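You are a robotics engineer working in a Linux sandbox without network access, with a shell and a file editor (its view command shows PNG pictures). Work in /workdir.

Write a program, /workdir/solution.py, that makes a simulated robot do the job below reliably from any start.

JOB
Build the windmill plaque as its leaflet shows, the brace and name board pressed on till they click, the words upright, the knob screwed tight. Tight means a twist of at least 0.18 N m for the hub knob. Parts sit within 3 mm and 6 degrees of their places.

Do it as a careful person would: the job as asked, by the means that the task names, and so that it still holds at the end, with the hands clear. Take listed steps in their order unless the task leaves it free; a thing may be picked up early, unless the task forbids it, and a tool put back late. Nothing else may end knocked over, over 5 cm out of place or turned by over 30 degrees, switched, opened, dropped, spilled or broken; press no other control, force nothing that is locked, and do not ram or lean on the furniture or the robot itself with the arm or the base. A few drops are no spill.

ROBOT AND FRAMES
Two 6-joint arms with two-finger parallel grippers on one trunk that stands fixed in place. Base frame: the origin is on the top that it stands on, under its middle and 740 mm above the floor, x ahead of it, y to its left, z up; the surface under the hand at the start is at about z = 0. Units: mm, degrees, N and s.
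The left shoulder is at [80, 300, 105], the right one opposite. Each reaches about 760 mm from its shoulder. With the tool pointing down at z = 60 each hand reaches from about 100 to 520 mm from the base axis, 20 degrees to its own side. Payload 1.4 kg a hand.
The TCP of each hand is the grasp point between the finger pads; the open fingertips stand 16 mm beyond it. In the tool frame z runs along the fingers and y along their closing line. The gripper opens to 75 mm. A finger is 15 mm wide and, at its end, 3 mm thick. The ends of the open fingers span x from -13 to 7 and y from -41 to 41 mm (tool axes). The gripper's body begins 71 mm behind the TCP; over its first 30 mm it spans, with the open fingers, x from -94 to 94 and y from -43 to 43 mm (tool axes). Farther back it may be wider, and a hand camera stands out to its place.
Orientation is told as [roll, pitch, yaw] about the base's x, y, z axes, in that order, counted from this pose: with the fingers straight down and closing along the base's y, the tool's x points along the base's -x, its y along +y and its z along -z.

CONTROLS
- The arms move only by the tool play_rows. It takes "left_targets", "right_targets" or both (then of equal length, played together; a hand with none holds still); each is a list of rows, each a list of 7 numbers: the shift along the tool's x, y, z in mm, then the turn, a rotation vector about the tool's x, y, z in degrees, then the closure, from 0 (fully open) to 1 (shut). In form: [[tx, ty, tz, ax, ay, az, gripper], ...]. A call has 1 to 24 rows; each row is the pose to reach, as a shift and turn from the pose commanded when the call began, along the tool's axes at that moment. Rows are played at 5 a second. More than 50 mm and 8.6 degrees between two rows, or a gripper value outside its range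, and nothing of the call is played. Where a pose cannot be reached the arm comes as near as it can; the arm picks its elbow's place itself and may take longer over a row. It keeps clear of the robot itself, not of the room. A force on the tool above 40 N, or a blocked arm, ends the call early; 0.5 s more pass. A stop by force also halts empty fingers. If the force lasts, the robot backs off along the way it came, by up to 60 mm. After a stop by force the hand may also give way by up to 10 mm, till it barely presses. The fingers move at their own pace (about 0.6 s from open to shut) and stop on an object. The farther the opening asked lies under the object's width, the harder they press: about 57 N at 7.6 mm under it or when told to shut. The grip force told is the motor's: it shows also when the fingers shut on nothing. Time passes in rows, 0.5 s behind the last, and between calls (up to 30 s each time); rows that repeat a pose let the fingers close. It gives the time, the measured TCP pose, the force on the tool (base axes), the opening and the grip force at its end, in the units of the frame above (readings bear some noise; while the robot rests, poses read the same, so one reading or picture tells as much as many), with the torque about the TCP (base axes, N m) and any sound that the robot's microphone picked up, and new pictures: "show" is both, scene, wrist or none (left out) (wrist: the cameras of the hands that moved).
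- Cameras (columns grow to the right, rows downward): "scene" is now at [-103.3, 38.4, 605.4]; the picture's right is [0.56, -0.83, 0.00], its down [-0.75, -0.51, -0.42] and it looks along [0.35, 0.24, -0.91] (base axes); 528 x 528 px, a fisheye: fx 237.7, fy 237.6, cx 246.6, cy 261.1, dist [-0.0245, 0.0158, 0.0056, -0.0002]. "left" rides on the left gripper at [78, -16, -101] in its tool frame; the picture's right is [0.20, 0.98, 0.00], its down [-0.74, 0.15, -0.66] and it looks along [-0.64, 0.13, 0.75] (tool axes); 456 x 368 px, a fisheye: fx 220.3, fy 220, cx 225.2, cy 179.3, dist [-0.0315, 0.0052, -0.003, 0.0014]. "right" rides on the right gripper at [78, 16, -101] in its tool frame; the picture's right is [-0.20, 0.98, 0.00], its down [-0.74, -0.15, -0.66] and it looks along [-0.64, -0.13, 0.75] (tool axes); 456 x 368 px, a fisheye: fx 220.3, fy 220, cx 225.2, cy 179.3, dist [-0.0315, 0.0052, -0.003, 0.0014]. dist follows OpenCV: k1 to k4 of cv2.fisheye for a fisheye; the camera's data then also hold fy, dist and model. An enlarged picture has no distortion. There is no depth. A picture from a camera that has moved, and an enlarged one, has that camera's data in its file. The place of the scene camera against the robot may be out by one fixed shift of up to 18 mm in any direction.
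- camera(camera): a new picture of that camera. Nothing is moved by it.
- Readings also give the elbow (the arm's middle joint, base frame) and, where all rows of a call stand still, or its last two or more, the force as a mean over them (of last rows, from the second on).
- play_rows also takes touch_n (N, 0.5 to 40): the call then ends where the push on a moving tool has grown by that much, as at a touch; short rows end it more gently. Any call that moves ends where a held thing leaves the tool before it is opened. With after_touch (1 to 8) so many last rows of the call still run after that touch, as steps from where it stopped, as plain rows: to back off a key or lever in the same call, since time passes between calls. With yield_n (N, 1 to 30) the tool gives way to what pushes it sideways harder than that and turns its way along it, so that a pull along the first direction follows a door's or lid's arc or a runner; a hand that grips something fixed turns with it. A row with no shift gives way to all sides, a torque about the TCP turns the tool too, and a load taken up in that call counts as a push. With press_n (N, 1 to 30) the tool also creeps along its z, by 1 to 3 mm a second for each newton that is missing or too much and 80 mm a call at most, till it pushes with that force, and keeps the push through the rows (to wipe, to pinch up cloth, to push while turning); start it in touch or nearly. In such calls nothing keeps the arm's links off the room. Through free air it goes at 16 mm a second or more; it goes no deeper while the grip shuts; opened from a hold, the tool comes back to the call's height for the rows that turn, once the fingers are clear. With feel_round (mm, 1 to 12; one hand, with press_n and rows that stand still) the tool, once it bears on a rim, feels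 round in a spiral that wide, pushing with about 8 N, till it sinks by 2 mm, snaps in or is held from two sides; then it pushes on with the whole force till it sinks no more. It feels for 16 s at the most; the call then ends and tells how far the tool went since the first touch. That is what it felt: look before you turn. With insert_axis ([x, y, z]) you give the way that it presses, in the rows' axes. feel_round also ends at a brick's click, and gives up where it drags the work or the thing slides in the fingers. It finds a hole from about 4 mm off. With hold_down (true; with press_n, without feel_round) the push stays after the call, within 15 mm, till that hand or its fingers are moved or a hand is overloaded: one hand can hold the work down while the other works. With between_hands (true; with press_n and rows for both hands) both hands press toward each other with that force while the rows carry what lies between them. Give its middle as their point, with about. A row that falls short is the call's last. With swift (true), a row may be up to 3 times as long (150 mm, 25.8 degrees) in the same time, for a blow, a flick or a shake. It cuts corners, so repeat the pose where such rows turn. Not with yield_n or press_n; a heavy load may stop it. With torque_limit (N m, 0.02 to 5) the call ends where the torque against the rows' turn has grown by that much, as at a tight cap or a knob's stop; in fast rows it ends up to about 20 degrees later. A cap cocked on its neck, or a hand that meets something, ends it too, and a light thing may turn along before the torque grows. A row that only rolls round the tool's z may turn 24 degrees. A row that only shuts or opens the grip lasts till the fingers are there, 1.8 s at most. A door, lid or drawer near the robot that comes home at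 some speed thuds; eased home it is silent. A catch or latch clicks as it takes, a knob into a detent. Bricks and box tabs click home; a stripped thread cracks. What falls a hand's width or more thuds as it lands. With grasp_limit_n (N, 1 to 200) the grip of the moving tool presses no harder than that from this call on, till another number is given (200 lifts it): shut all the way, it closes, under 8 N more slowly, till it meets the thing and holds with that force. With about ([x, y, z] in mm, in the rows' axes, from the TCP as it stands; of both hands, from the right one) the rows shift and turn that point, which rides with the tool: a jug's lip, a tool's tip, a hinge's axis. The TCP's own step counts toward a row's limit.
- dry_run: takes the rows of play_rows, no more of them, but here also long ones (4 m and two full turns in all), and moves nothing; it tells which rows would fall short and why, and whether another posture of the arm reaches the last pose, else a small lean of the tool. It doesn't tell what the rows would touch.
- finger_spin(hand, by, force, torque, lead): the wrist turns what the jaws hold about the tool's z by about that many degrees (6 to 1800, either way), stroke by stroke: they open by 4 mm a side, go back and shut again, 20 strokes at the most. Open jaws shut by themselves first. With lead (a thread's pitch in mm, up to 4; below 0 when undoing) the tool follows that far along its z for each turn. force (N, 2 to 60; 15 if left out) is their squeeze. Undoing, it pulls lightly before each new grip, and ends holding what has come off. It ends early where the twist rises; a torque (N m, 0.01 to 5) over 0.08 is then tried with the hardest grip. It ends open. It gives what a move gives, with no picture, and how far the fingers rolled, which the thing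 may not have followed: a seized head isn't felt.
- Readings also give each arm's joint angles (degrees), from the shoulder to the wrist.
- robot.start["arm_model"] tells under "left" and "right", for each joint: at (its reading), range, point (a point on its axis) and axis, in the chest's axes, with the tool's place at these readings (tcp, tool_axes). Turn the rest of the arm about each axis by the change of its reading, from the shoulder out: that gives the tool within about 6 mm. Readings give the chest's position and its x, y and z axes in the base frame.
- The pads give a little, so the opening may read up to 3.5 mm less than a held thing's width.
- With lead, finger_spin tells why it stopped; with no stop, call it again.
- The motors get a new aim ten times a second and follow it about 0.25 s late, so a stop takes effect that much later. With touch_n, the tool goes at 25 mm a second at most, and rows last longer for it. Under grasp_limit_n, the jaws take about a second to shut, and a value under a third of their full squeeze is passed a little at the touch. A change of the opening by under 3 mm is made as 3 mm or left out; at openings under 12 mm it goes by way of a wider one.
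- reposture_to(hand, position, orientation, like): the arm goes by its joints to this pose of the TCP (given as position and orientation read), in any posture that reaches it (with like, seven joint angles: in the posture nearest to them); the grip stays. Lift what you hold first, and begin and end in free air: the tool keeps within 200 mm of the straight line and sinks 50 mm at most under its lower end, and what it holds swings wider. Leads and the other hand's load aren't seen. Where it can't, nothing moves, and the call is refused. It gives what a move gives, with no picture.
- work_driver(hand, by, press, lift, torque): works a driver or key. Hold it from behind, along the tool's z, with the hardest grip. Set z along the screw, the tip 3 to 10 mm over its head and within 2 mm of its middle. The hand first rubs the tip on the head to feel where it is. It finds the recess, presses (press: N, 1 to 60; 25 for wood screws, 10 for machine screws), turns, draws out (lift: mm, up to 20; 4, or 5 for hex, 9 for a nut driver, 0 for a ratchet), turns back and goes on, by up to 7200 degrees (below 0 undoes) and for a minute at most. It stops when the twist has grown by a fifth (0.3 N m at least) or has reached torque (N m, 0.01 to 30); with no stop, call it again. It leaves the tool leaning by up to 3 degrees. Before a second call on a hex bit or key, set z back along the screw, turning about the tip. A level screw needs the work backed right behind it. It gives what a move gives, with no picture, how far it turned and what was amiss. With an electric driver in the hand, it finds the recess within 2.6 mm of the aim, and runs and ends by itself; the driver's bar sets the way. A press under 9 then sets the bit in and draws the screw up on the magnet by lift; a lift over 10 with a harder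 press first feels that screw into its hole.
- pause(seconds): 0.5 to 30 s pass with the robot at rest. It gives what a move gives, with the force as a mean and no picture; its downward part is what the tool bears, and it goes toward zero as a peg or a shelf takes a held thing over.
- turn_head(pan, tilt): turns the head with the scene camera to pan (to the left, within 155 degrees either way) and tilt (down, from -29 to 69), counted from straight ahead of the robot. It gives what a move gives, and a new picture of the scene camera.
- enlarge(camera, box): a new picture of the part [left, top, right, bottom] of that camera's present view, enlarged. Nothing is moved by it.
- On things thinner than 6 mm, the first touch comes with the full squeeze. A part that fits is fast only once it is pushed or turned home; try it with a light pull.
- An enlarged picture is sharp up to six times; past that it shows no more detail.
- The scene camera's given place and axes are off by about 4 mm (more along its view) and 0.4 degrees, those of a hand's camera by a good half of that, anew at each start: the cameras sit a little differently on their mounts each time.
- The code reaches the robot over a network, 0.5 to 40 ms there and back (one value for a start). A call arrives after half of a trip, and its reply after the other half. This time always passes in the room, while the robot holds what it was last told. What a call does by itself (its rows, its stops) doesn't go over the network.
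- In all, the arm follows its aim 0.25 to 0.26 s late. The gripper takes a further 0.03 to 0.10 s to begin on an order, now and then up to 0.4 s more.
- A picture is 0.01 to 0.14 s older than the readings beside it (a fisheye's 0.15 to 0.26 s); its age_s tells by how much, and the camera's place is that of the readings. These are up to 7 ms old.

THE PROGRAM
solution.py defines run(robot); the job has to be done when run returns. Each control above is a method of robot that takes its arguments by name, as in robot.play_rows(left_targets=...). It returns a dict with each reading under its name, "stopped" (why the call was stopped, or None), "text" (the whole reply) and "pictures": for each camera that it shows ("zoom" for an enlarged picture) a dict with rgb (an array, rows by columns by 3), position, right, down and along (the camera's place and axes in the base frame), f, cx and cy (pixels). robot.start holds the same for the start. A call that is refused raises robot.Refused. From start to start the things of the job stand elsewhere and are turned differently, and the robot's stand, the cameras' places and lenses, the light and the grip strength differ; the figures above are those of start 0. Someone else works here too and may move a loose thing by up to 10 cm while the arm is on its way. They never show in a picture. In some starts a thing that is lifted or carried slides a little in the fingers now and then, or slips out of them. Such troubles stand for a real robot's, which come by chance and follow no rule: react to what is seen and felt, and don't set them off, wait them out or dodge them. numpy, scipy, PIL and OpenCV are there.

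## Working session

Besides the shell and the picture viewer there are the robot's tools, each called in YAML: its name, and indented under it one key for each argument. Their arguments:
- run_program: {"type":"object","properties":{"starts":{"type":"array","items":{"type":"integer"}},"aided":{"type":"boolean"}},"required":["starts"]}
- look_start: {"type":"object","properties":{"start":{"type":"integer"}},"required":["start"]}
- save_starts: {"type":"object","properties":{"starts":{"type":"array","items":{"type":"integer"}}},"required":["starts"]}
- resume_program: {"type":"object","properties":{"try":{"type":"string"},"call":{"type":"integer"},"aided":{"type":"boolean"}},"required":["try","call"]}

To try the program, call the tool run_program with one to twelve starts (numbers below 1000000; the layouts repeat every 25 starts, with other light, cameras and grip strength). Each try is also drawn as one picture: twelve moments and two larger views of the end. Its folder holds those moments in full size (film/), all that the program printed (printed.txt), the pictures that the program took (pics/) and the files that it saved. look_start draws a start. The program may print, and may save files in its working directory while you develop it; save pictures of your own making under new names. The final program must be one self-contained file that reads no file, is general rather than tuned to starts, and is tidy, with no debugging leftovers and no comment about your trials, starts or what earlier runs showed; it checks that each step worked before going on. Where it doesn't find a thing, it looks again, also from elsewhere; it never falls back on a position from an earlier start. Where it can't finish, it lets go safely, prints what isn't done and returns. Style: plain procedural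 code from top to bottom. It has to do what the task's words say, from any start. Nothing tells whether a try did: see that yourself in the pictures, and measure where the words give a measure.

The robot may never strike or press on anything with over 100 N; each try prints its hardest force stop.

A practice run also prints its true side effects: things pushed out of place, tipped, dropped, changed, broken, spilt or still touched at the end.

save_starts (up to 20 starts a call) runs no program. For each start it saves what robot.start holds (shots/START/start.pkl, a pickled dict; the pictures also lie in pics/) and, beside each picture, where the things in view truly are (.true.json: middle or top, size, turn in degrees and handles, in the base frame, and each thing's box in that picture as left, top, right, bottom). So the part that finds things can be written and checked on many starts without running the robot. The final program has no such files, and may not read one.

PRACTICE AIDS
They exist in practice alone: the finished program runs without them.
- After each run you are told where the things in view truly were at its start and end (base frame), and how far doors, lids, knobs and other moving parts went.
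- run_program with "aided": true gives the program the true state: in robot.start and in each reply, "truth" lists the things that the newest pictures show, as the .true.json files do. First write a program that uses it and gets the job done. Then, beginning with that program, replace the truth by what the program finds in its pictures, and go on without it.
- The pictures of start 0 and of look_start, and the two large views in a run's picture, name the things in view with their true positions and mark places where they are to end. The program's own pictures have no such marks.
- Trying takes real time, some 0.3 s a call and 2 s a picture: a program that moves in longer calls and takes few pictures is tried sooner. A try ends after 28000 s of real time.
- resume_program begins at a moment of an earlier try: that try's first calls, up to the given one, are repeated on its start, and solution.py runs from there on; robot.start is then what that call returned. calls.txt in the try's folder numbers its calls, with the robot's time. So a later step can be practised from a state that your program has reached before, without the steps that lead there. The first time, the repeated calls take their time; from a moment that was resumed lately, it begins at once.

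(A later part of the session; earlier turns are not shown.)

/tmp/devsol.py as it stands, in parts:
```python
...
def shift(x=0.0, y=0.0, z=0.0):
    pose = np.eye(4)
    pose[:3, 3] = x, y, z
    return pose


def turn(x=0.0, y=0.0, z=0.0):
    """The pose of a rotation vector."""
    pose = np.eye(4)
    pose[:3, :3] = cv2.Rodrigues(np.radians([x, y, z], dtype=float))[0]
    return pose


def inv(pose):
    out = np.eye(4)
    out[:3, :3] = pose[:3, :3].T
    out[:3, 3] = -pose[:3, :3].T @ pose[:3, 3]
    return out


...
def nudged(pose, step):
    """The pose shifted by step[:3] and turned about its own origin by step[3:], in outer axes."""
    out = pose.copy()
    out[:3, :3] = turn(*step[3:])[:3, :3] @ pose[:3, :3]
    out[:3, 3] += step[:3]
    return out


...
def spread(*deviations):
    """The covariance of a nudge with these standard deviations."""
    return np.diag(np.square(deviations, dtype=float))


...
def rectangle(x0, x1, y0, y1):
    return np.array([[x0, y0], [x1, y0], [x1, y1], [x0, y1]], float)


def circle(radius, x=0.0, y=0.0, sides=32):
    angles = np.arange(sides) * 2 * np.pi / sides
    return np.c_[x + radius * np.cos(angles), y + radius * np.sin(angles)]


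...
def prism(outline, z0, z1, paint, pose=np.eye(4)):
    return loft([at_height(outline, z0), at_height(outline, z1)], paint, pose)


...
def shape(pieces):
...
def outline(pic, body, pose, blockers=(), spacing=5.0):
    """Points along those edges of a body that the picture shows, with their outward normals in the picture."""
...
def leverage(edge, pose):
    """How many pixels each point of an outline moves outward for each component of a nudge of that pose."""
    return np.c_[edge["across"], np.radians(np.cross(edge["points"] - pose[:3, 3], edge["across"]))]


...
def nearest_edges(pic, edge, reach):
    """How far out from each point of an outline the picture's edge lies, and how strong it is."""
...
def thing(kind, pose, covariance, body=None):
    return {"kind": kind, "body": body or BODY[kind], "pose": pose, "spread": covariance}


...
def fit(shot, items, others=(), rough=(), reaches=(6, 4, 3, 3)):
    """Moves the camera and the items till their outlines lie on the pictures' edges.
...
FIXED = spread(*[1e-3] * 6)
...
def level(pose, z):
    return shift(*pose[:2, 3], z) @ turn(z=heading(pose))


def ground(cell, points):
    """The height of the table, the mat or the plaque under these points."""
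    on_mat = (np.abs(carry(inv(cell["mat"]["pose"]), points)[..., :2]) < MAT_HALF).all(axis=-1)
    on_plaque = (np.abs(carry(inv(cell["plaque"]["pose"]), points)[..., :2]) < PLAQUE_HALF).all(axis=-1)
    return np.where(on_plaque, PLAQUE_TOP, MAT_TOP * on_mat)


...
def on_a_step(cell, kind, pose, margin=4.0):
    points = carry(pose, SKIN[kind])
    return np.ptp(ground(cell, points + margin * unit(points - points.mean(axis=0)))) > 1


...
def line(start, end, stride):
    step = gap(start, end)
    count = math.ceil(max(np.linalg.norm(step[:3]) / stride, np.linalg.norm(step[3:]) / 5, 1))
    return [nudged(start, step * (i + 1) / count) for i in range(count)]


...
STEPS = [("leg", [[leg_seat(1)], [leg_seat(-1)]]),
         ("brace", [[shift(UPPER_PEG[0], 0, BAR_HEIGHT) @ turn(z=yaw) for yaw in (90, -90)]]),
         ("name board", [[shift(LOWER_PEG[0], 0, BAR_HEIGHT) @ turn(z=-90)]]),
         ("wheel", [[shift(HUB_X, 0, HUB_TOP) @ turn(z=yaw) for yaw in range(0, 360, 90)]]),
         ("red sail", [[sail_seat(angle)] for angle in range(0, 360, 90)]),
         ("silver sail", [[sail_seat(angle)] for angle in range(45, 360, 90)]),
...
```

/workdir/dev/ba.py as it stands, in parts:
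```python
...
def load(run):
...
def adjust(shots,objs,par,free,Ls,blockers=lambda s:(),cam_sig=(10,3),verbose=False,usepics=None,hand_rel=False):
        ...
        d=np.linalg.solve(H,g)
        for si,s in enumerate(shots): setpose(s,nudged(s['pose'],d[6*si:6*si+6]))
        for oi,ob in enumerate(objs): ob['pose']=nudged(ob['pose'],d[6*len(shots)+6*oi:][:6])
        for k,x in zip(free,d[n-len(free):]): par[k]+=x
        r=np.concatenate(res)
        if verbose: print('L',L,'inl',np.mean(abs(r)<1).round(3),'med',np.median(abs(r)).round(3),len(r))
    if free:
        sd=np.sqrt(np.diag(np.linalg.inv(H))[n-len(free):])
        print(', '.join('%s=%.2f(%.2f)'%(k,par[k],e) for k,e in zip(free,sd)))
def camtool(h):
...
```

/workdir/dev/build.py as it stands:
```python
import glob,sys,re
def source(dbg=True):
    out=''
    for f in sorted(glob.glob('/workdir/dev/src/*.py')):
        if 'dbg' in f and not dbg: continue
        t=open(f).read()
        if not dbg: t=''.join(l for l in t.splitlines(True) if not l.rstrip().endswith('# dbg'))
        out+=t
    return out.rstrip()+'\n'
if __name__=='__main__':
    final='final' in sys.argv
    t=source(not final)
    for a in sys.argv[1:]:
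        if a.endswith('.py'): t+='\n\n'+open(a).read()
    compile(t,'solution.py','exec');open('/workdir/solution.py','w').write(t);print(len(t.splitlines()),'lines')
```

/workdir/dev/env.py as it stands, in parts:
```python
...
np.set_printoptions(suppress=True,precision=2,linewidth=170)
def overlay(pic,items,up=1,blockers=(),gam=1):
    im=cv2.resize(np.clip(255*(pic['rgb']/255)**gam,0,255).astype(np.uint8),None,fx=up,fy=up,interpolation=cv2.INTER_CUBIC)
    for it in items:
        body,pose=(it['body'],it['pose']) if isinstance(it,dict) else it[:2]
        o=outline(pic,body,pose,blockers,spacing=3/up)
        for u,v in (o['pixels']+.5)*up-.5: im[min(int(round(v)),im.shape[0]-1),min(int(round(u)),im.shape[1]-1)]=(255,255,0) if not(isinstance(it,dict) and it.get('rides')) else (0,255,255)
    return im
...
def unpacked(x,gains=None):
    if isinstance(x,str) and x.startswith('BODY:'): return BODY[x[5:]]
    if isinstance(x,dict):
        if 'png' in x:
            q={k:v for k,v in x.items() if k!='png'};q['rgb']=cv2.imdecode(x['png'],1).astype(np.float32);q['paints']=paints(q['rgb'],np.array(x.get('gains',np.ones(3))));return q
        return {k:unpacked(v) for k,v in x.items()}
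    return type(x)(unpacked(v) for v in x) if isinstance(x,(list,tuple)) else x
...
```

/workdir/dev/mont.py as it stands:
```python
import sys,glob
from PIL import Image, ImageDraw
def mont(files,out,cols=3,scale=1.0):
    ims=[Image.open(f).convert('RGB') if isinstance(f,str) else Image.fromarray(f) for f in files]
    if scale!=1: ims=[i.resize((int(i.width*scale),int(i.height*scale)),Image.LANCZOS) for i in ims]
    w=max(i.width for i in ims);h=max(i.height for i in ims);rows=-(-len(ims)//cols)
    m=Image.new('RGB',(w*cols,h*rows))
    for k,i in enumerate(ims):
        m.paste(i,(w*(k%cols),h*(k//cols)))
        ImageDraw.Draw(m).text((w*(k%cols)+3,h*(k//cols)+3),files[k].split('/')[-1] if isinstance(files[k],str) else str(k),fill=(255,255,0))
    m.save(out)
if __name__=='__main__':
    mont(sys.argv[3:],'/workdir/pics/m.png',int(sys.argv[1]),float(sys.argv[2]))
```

View /workdir/pics/m.png

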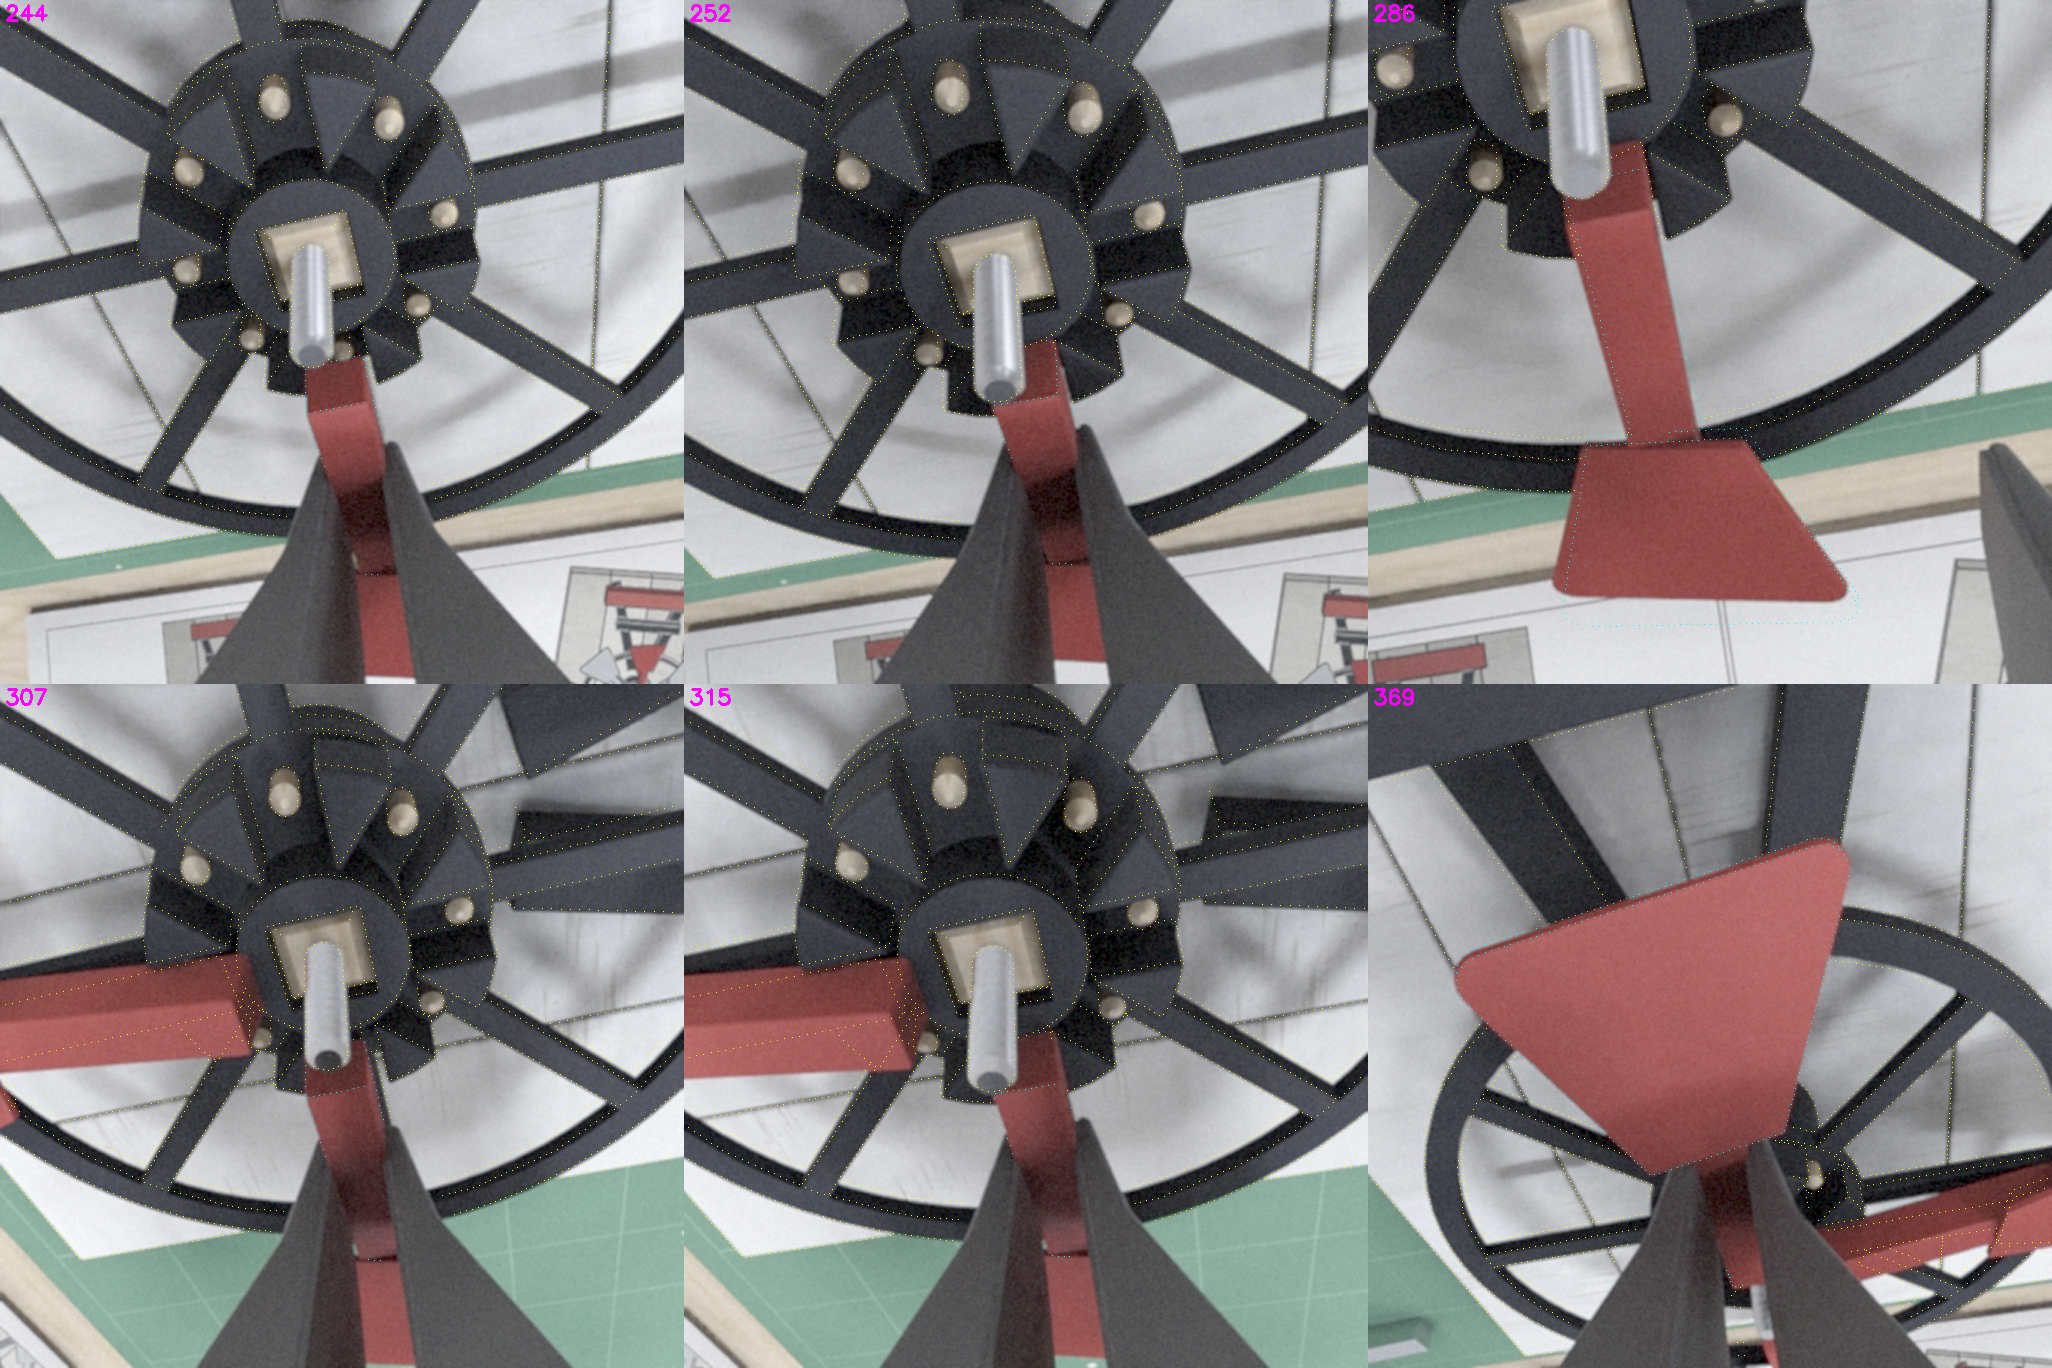

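```bash
. /workdir/dev/rc; cat > ba2.py <<'E'
from env import *
def views(runs,kind,names=('examine',)):
    out=[]
    for run in runs:
        for f in sorted(glob.glob(f'../runs/{run}/keep/*')):
            if not any(n in f for n in names): continue
            a,_=pickle.load(open(f,'rb'))
            if kind.split()[-1] not in a[2]['kind']: continue
            cell,shot,part=unpacked(a)
            if 'examine' in f and (on_a_step(cell,part['kind'],part['pose']) or cell['plaque']['seen']<30): continue
            z=(cell['plaque']['pose']@[s for k,ps in STEPS if k==part['kind'] for p in ps for s in p][0])[2,3] if 'verify' in f else ground(cell,part['pose'][:3,3])
            part=thing(part['kind'],level(part['pose'],z),spread(2,2,.01,.01,.01,2))
            others=[cell['plaque'],*cell['mounted']]
            fit({**shot,'spread':FIXED},[part],others,[part,part])
            if part['match']>.6: out.append(dict(f=f[8:].replace('/keep/',':')[:20],pic=shot['pics'][-1],bl=shot['blockers']+[(o['body'],o['pose'],.3) for o in others],pose=part['pose']))
    return out
def refine(V,make,p,free,sig=(1,1,.03,.03,.03,1),its=(6,5,4,3,3,3)):
    p=dict(p)
    for reach in its:
        body=make(**p);d=[(make(**{**p,k:p[k]+.01})['edges'][:,:2]-body['edges'][:,:2])/.01 for k in free]
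        n=len(free)+6*len(V);H=np.zeros((n,n));g=np.zeros(n);H[:len(free),:len(free)]+=np.eye(len(free))*1;tot=[]
        for i,v in enumerate(V):
            e=outline(v['pic'],body,v['pose'],v['bl'],3);o,s=nearest_edges(v['pic'],e,reach)
            w=np.clip((s-1.5)/6,0,1)/(1+(o/max(.6,reach/6))**2)
            J=np.zeros((len(o),n));sl=slice(len(free)+6*i,len(free)+6*i+6);J[:,sl]=leverage(e,v['pose'])
            for j,dk in enumerate(d):
                m=dk[e['edge'],0]*(1-e['share'][:,None])+dk[e['edge'],1]*e['share'][:,None];J[:,j]=((m@v['pose'][:3,:3].T)*e['across']).sum(1)
            H+=J.T@(J*w[:,None]);g+=J.T@(w*o);H[sl,sl]+=np.diag(1/np.square(sig))*np.array([1,1,100,100,100,1]);v['m']=np.mean(np.exp(-.5*o**2)*(s>2));v['res']=e,o,s
        x=np.linalg.solve(H,g)
        for j,k in enumerate(free): p[k]+=x[j]
        for i,v in enumerate(V): v['pose']=nudged(v['pose'],x[len(free)+6*i:][:6])
    sd=np.sqrt(np.diag(np.linalg.inv(H)))
    print(' '.join('%s=%.2f(%.2f)'%(k,p[k],sd[j]) for j,k in enumerate(free)),'match',np.array([v['m'] for v in V]).mean().round(3),len(V))
    return p
def show(V,body,up=2,gain=5):
    ims=[]
    for v in V:
        pic=v['pic'];im=cv2.resize(np.clip(255*(pic['rgb']/255)**.6,0,255).astype(np.uint8),None,fx=up,fy=up,interpolation=cv2.INTER_CUBIC)
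        e=outline(pic,body,v['pose'],v['bl'],4);o,s=nearest_edges(pic,e,4)
        for (u,w),n,oo,ss in zip((e['pixels']+.5)*up-.5,e['normal'],o,s):
            cv2.circle(im,(int(round(u)),int(round(w))),1,(255,255,0),-1)
            if ss>2: cv2.line(im,(int(round(u)),int(round(w))),(int(u+n[0]*oo*up*gain),int(w+n[1]*oo*up*gain)),(0,255,255),1)
        ims.append(im)
    n=min(2,len(ims));ims+=[ims[0]*0]*(-len(ims)%n)
    cv2.imwrite('/workdir/pics/m.png',np.vstack([np.hstack(ims[i:i+n]) for i in range(0,len(ims),n)])[...,::-1])
E
cat > b1.py <<'E'
from ba2 import *
def make(x0,x1,w,h,bx0,bw0,bx1,bw1,r,bz,bt,roll,by):
    corner = np.radians(np.linspace(0, 109, 5))
    half = np.vstack([np.c_[bx1-r + r * np.cos(corner), bw1-r + r * np.sin(corner)], [bx0, bw0]])
    blade = prism(np.vstack([half, half[::-1] * [1, -1]]), -bt/2, bt/2, 'red', shift(0,by,bz) @ turn(x=roll))
    return shape([prism(rectangle(x0, x1, -w/2, w/2), 0.0, h, 'red'), blade])
p=dict(x0=-45,x1=31,w=10,h=12,bx0=-1.2,bw0=12.1,bx1=45,bw1=26.5,r=4.2,bz=13,bt=2,roll=11,by=0)
V=views(['012_start1'],'sail');print([v['f'] for v in V])
refine(V,make,p,['x1']);show(V[:4],make(**p))
p=refine(V,make,p,[k for k in p if k not in('bx1','x1')])
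E
python3 b1.py
```

```text
['012_start1:0355_0148', '012_start1:0359_0151', '012_start1:0435_0178', '012_start1:0472_0194', '012_start1:0532_0220', '012_start1:0536_0223']
x1=31.00(1.00) match 0.624 6
x0=-44.76(0.11) w=9.86(0.04) h=12.23(0.15) bx0=-0.94(0.06) bw0=11.98(0.03) bw1=26.27(0.04) r=4.01(0.05) bz=12.86(0.15) bt=1.52(0.04) roll=11.96(0.09) by=0.03(0.03) match 0.822 6
```

View /workdir/pics/m.png

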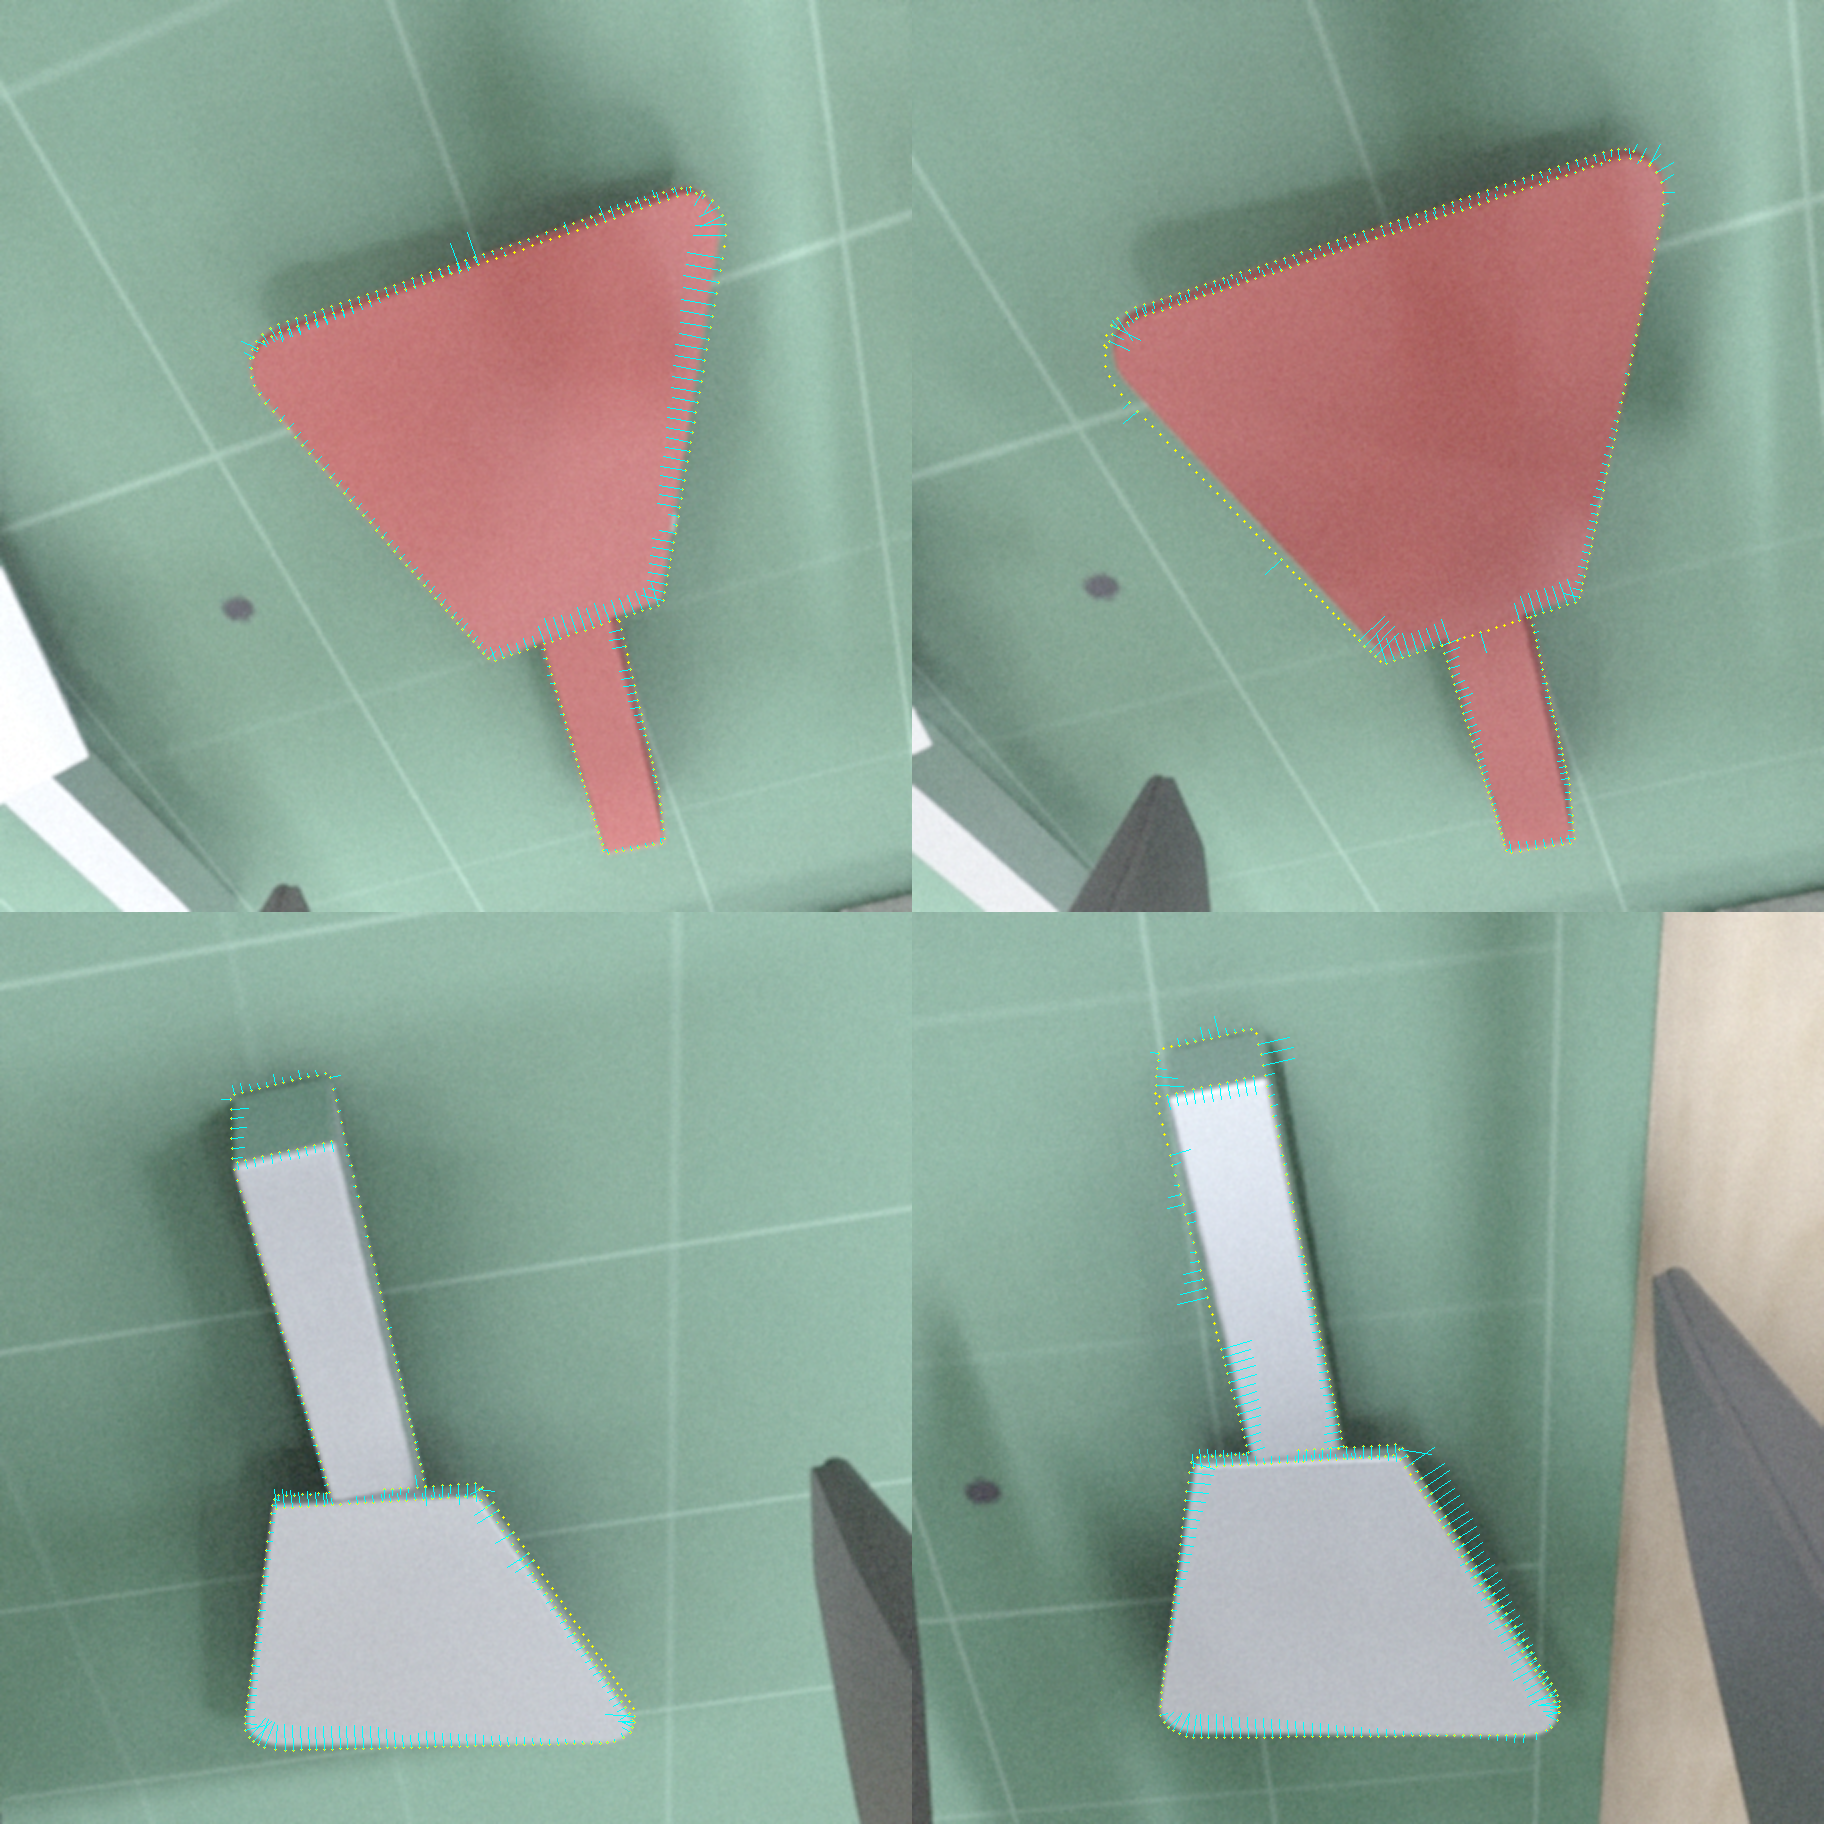

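```bash
. /workdir/dev/rc; ls ../runs/012_start1/pics | head -8; cat > rp.py <<'E'
import pickle,sys
def replies(run):
    f=open(f'/workdir/runs/{run}/replies.pkl','rb');out={}
    while True:
        try: n,c,a,r=pickle.load(f);out[n]=(c,a,r)
        except EOFError: return out
if __name__=='__main__':
    R=replies(sys.argv[1])
    for n in sys.argv[2:]:
        c,a,r=R[int(n)];print('---',n,c,{k:(v if not isinstance(v,list) else [round(x,1) for x in v[-1]] if isinstance(v[-1],list) else v) for k,v in a.items()},[k for k in r if not k.startswith(('left','right','chest','head'))]);print('\n'.join(l for l in r['text'].splitlines() if not l.startswith(('chest','head'))))
E
python3 rp.py 012_start1 137 390; ./lg 012_start1 383 392 'lag'; python3 v1.py 012_start1 588 597 623 649 653 620
```

```text
000_left.json
000_left.png
000_right.json
000_right.png
000_scene.json
000_scene.png
003_scene.json
003_scene.png
--- 137 play_rows {'left_targets': [0.0, -0.0, 3.0, 0.0, -0.0, -0.0, 1.0]} ['stopped', 'text', 't', 'heard']
t: 154.0
left_position: [260.5, -26.3, 56.8]
left_orientation: [1.2, -1.6, -90.9]
left_force: [2.2, -4.0, 19.9]
left_wrist_torque: [0.13, 0.3, 0.02]
left_width: 13.3
left_grasp_force: 50.1
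left_joint angles: [61.8, 32.6, 0.0, 77.9, 67.6, 90.3, -29.2]
left_elbow: [137.0, 157.1, 328.0]
right_position: [248.4, -332.5, 160.6]
right_orientation: [0.0, -0.5, -10.2]
right_force: [-0.2, -0.5, -0.1]
right_wrist_torque: [0.04, -0.05, 0.02]
right_width: 74.9
right_grasp_force: 0.1
right_joint angles: [-9.9, -8.0, 0.0, 103.9, 83.6, 90.0, 0.3]
right_elbow: [43.1, -296.9, 366.1]
left joints allow a turn about the tool's z of: [90.0, -150.0]
heard: snap
--- 390 play_rows {'right_targets': [-6.0, -0.5, 2.6, 0.3, -1.7, -0.2, 0.7]} ['stopped', 'text', 't']
t: 401.4
left_position: [246.0, 349.3, 161.3]
left_orientation: [-0.4, -0.1, 14.6]
left_force: [0.0, 0.3, -0.2]
left_wrist_torque: [-0.01, 0.02, 0.0]
left_width: 74.9
left_grasp_force: 0.0
left_joint angles: [-15.1, -7.4, 0.0, 103.2, 84.1, 89.6, -0.4]
left_elbow: [47.0, 295.9, 367.0]
right_position: [182.4, -200.5, 37.5]
right_orientation: [-4.8, 36.9, -2.2]
right_force: [1.2, 1.2, 4.6]
right_wrist_torque: [0.06, -0.11, -0.1]
right_width: 23.6
right_grasp_force: 0.4
right_joint angles: [22.8, 21.7, 0.0, 117.6, 76.6, 79.8, 20.0]
right_elbow: [167.9, -254.1, 350.1]
right joints allow a turn about the tool's z of: [100.0, -140.0]
[384] lag right [-0.68 -0.56 -1.39 -0.11 0.14 0.13] [-1.03 0.17 2.45 0.3 0.23 0. ] 3
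[385] lag right [-0.77 -0.08 -1.02 -0.02 0.15 0.02] [-0.2 1.05 0.82 0.2 0.02 -0.24] 3
[388] lag right [-0.54 0.09 -0.96 0.02 0.12 0. ] [0.68 0.5 0.18 0.11 -0.08 -0.05] 2
[389] lag right [2.85 -0.66 -6.46 -0.09 -1.56 0.47] [3.39 -0.75 -5.5 -0.11 -1.68 0.46] 2
[390] lag right [8.44 0.8 -10.86 0.37 -3.26 0.72] [5.59 1.45 -4.4 0.46 -1.7 0.26] 2
[391] lag right [12.93 1.75 -14.77 1.18 -4.76 0.46] [4.49 0.95 -3.9 0.81 -1.5 -0.27] 2
[392] lag right [17.02 3.2 -17.97 1.67 -5.86 0.42] [4.09 1.45 -3.2 0.49 -1.1 -0.04] 2
```

View /workdir/pics/m.png

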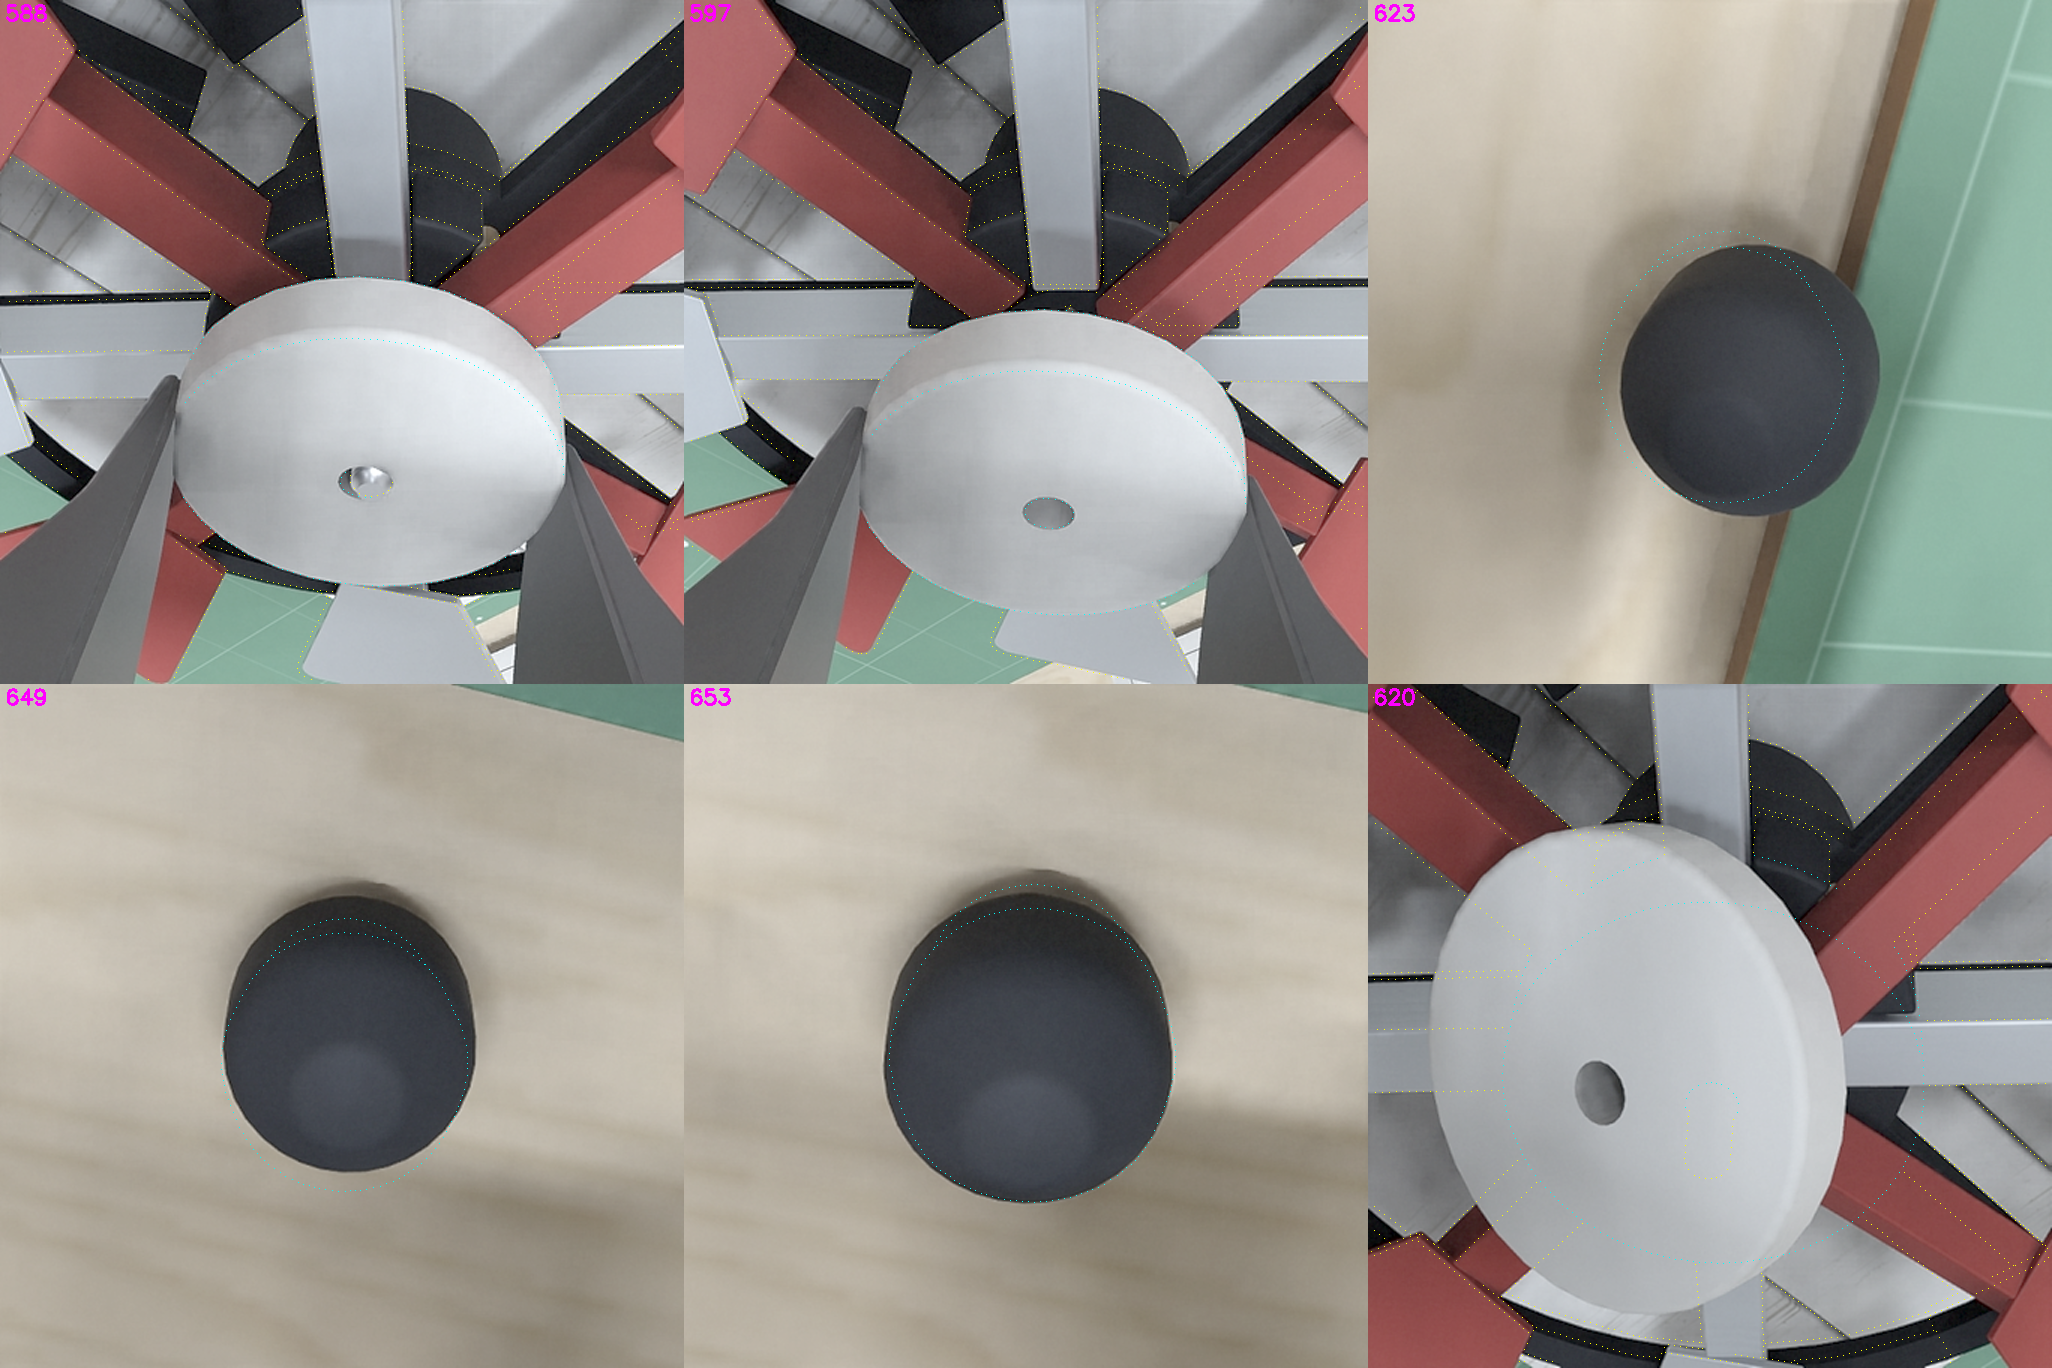

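```bash
cd /workdir; ls; ls dev dev/src; wc -l dev/src/*; du -sh runs/* | tail -20; df -h /workdir | tail -1
```

```text
dev
pics
runs
shots
solution.py
start0
dev:
__pycache__
b1.py
ba.py
ba2.py
build.py
c1.py
c2.py
cal.pkl
cols.pkl
env.py
k1.py
kin0.py
lg
lib0.py
m1.py
m10.py
m11.py
m12.py
m2.py
m3.py
m4.py
m5.py
m6.py
m7.py
m8.py
m9.py
mont.py
o1.py
old
parts.py
plaque.pkl
rc
rp.py
src
survey.pkl
t1.py
t2.py
t3.py
t4.py
t5.py
v1.py

dev/src:
00_head.py
05_dbg.py
10_pose.py
20_solids.py
25_kit.py
30_cam.py
35_fit.py
40_arm.py
50_look.py
55_find.py
60_move.py
65_plan.py
70_hand.py
80_task.py
   22 dev/src/00_head.py
   40 dev/src/05_dbg.py
   67 dev/src/10_pose.py
  123 dev/src/20_solids.py
   99 dev/src/25_kit.py
  148 dev/src/30_cam.py
  154 dev/src/35_fit.py
  149 dev/src/40_arm.py
  153 dev/src/50_look.py
  184 dev/src/55_find.py
  192 dev/src/60_move.py
  148 dev/src/65_plan.py
  215 dev/src/70_hand.py
  153 dev/src/80_task.py
 1847 total
14M	runs/008_start5
5.1M	runs/009_start0
5.1M	runs/009_start10
5.2M	runs/009_start11
19M	runs/009_start12
19M	runs/009_start15
19M	runs/009_start16
19M	runs/009_start19
19M	runs/009_start2
4.8M	runs/009_start3
19M	runs/009_start4
19M	runs/009_start6
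5.2M	runs/009_start8
18M	runs/010_start0
18M	runs/010_start10
18M	runs/010_start3
18M	runs/010_start8
3.9M	runs/011_start1
4.0M	runs/011_start2
812M	runs/012_start1
/dev/vda        252G  2.8G   79G   4% /
```

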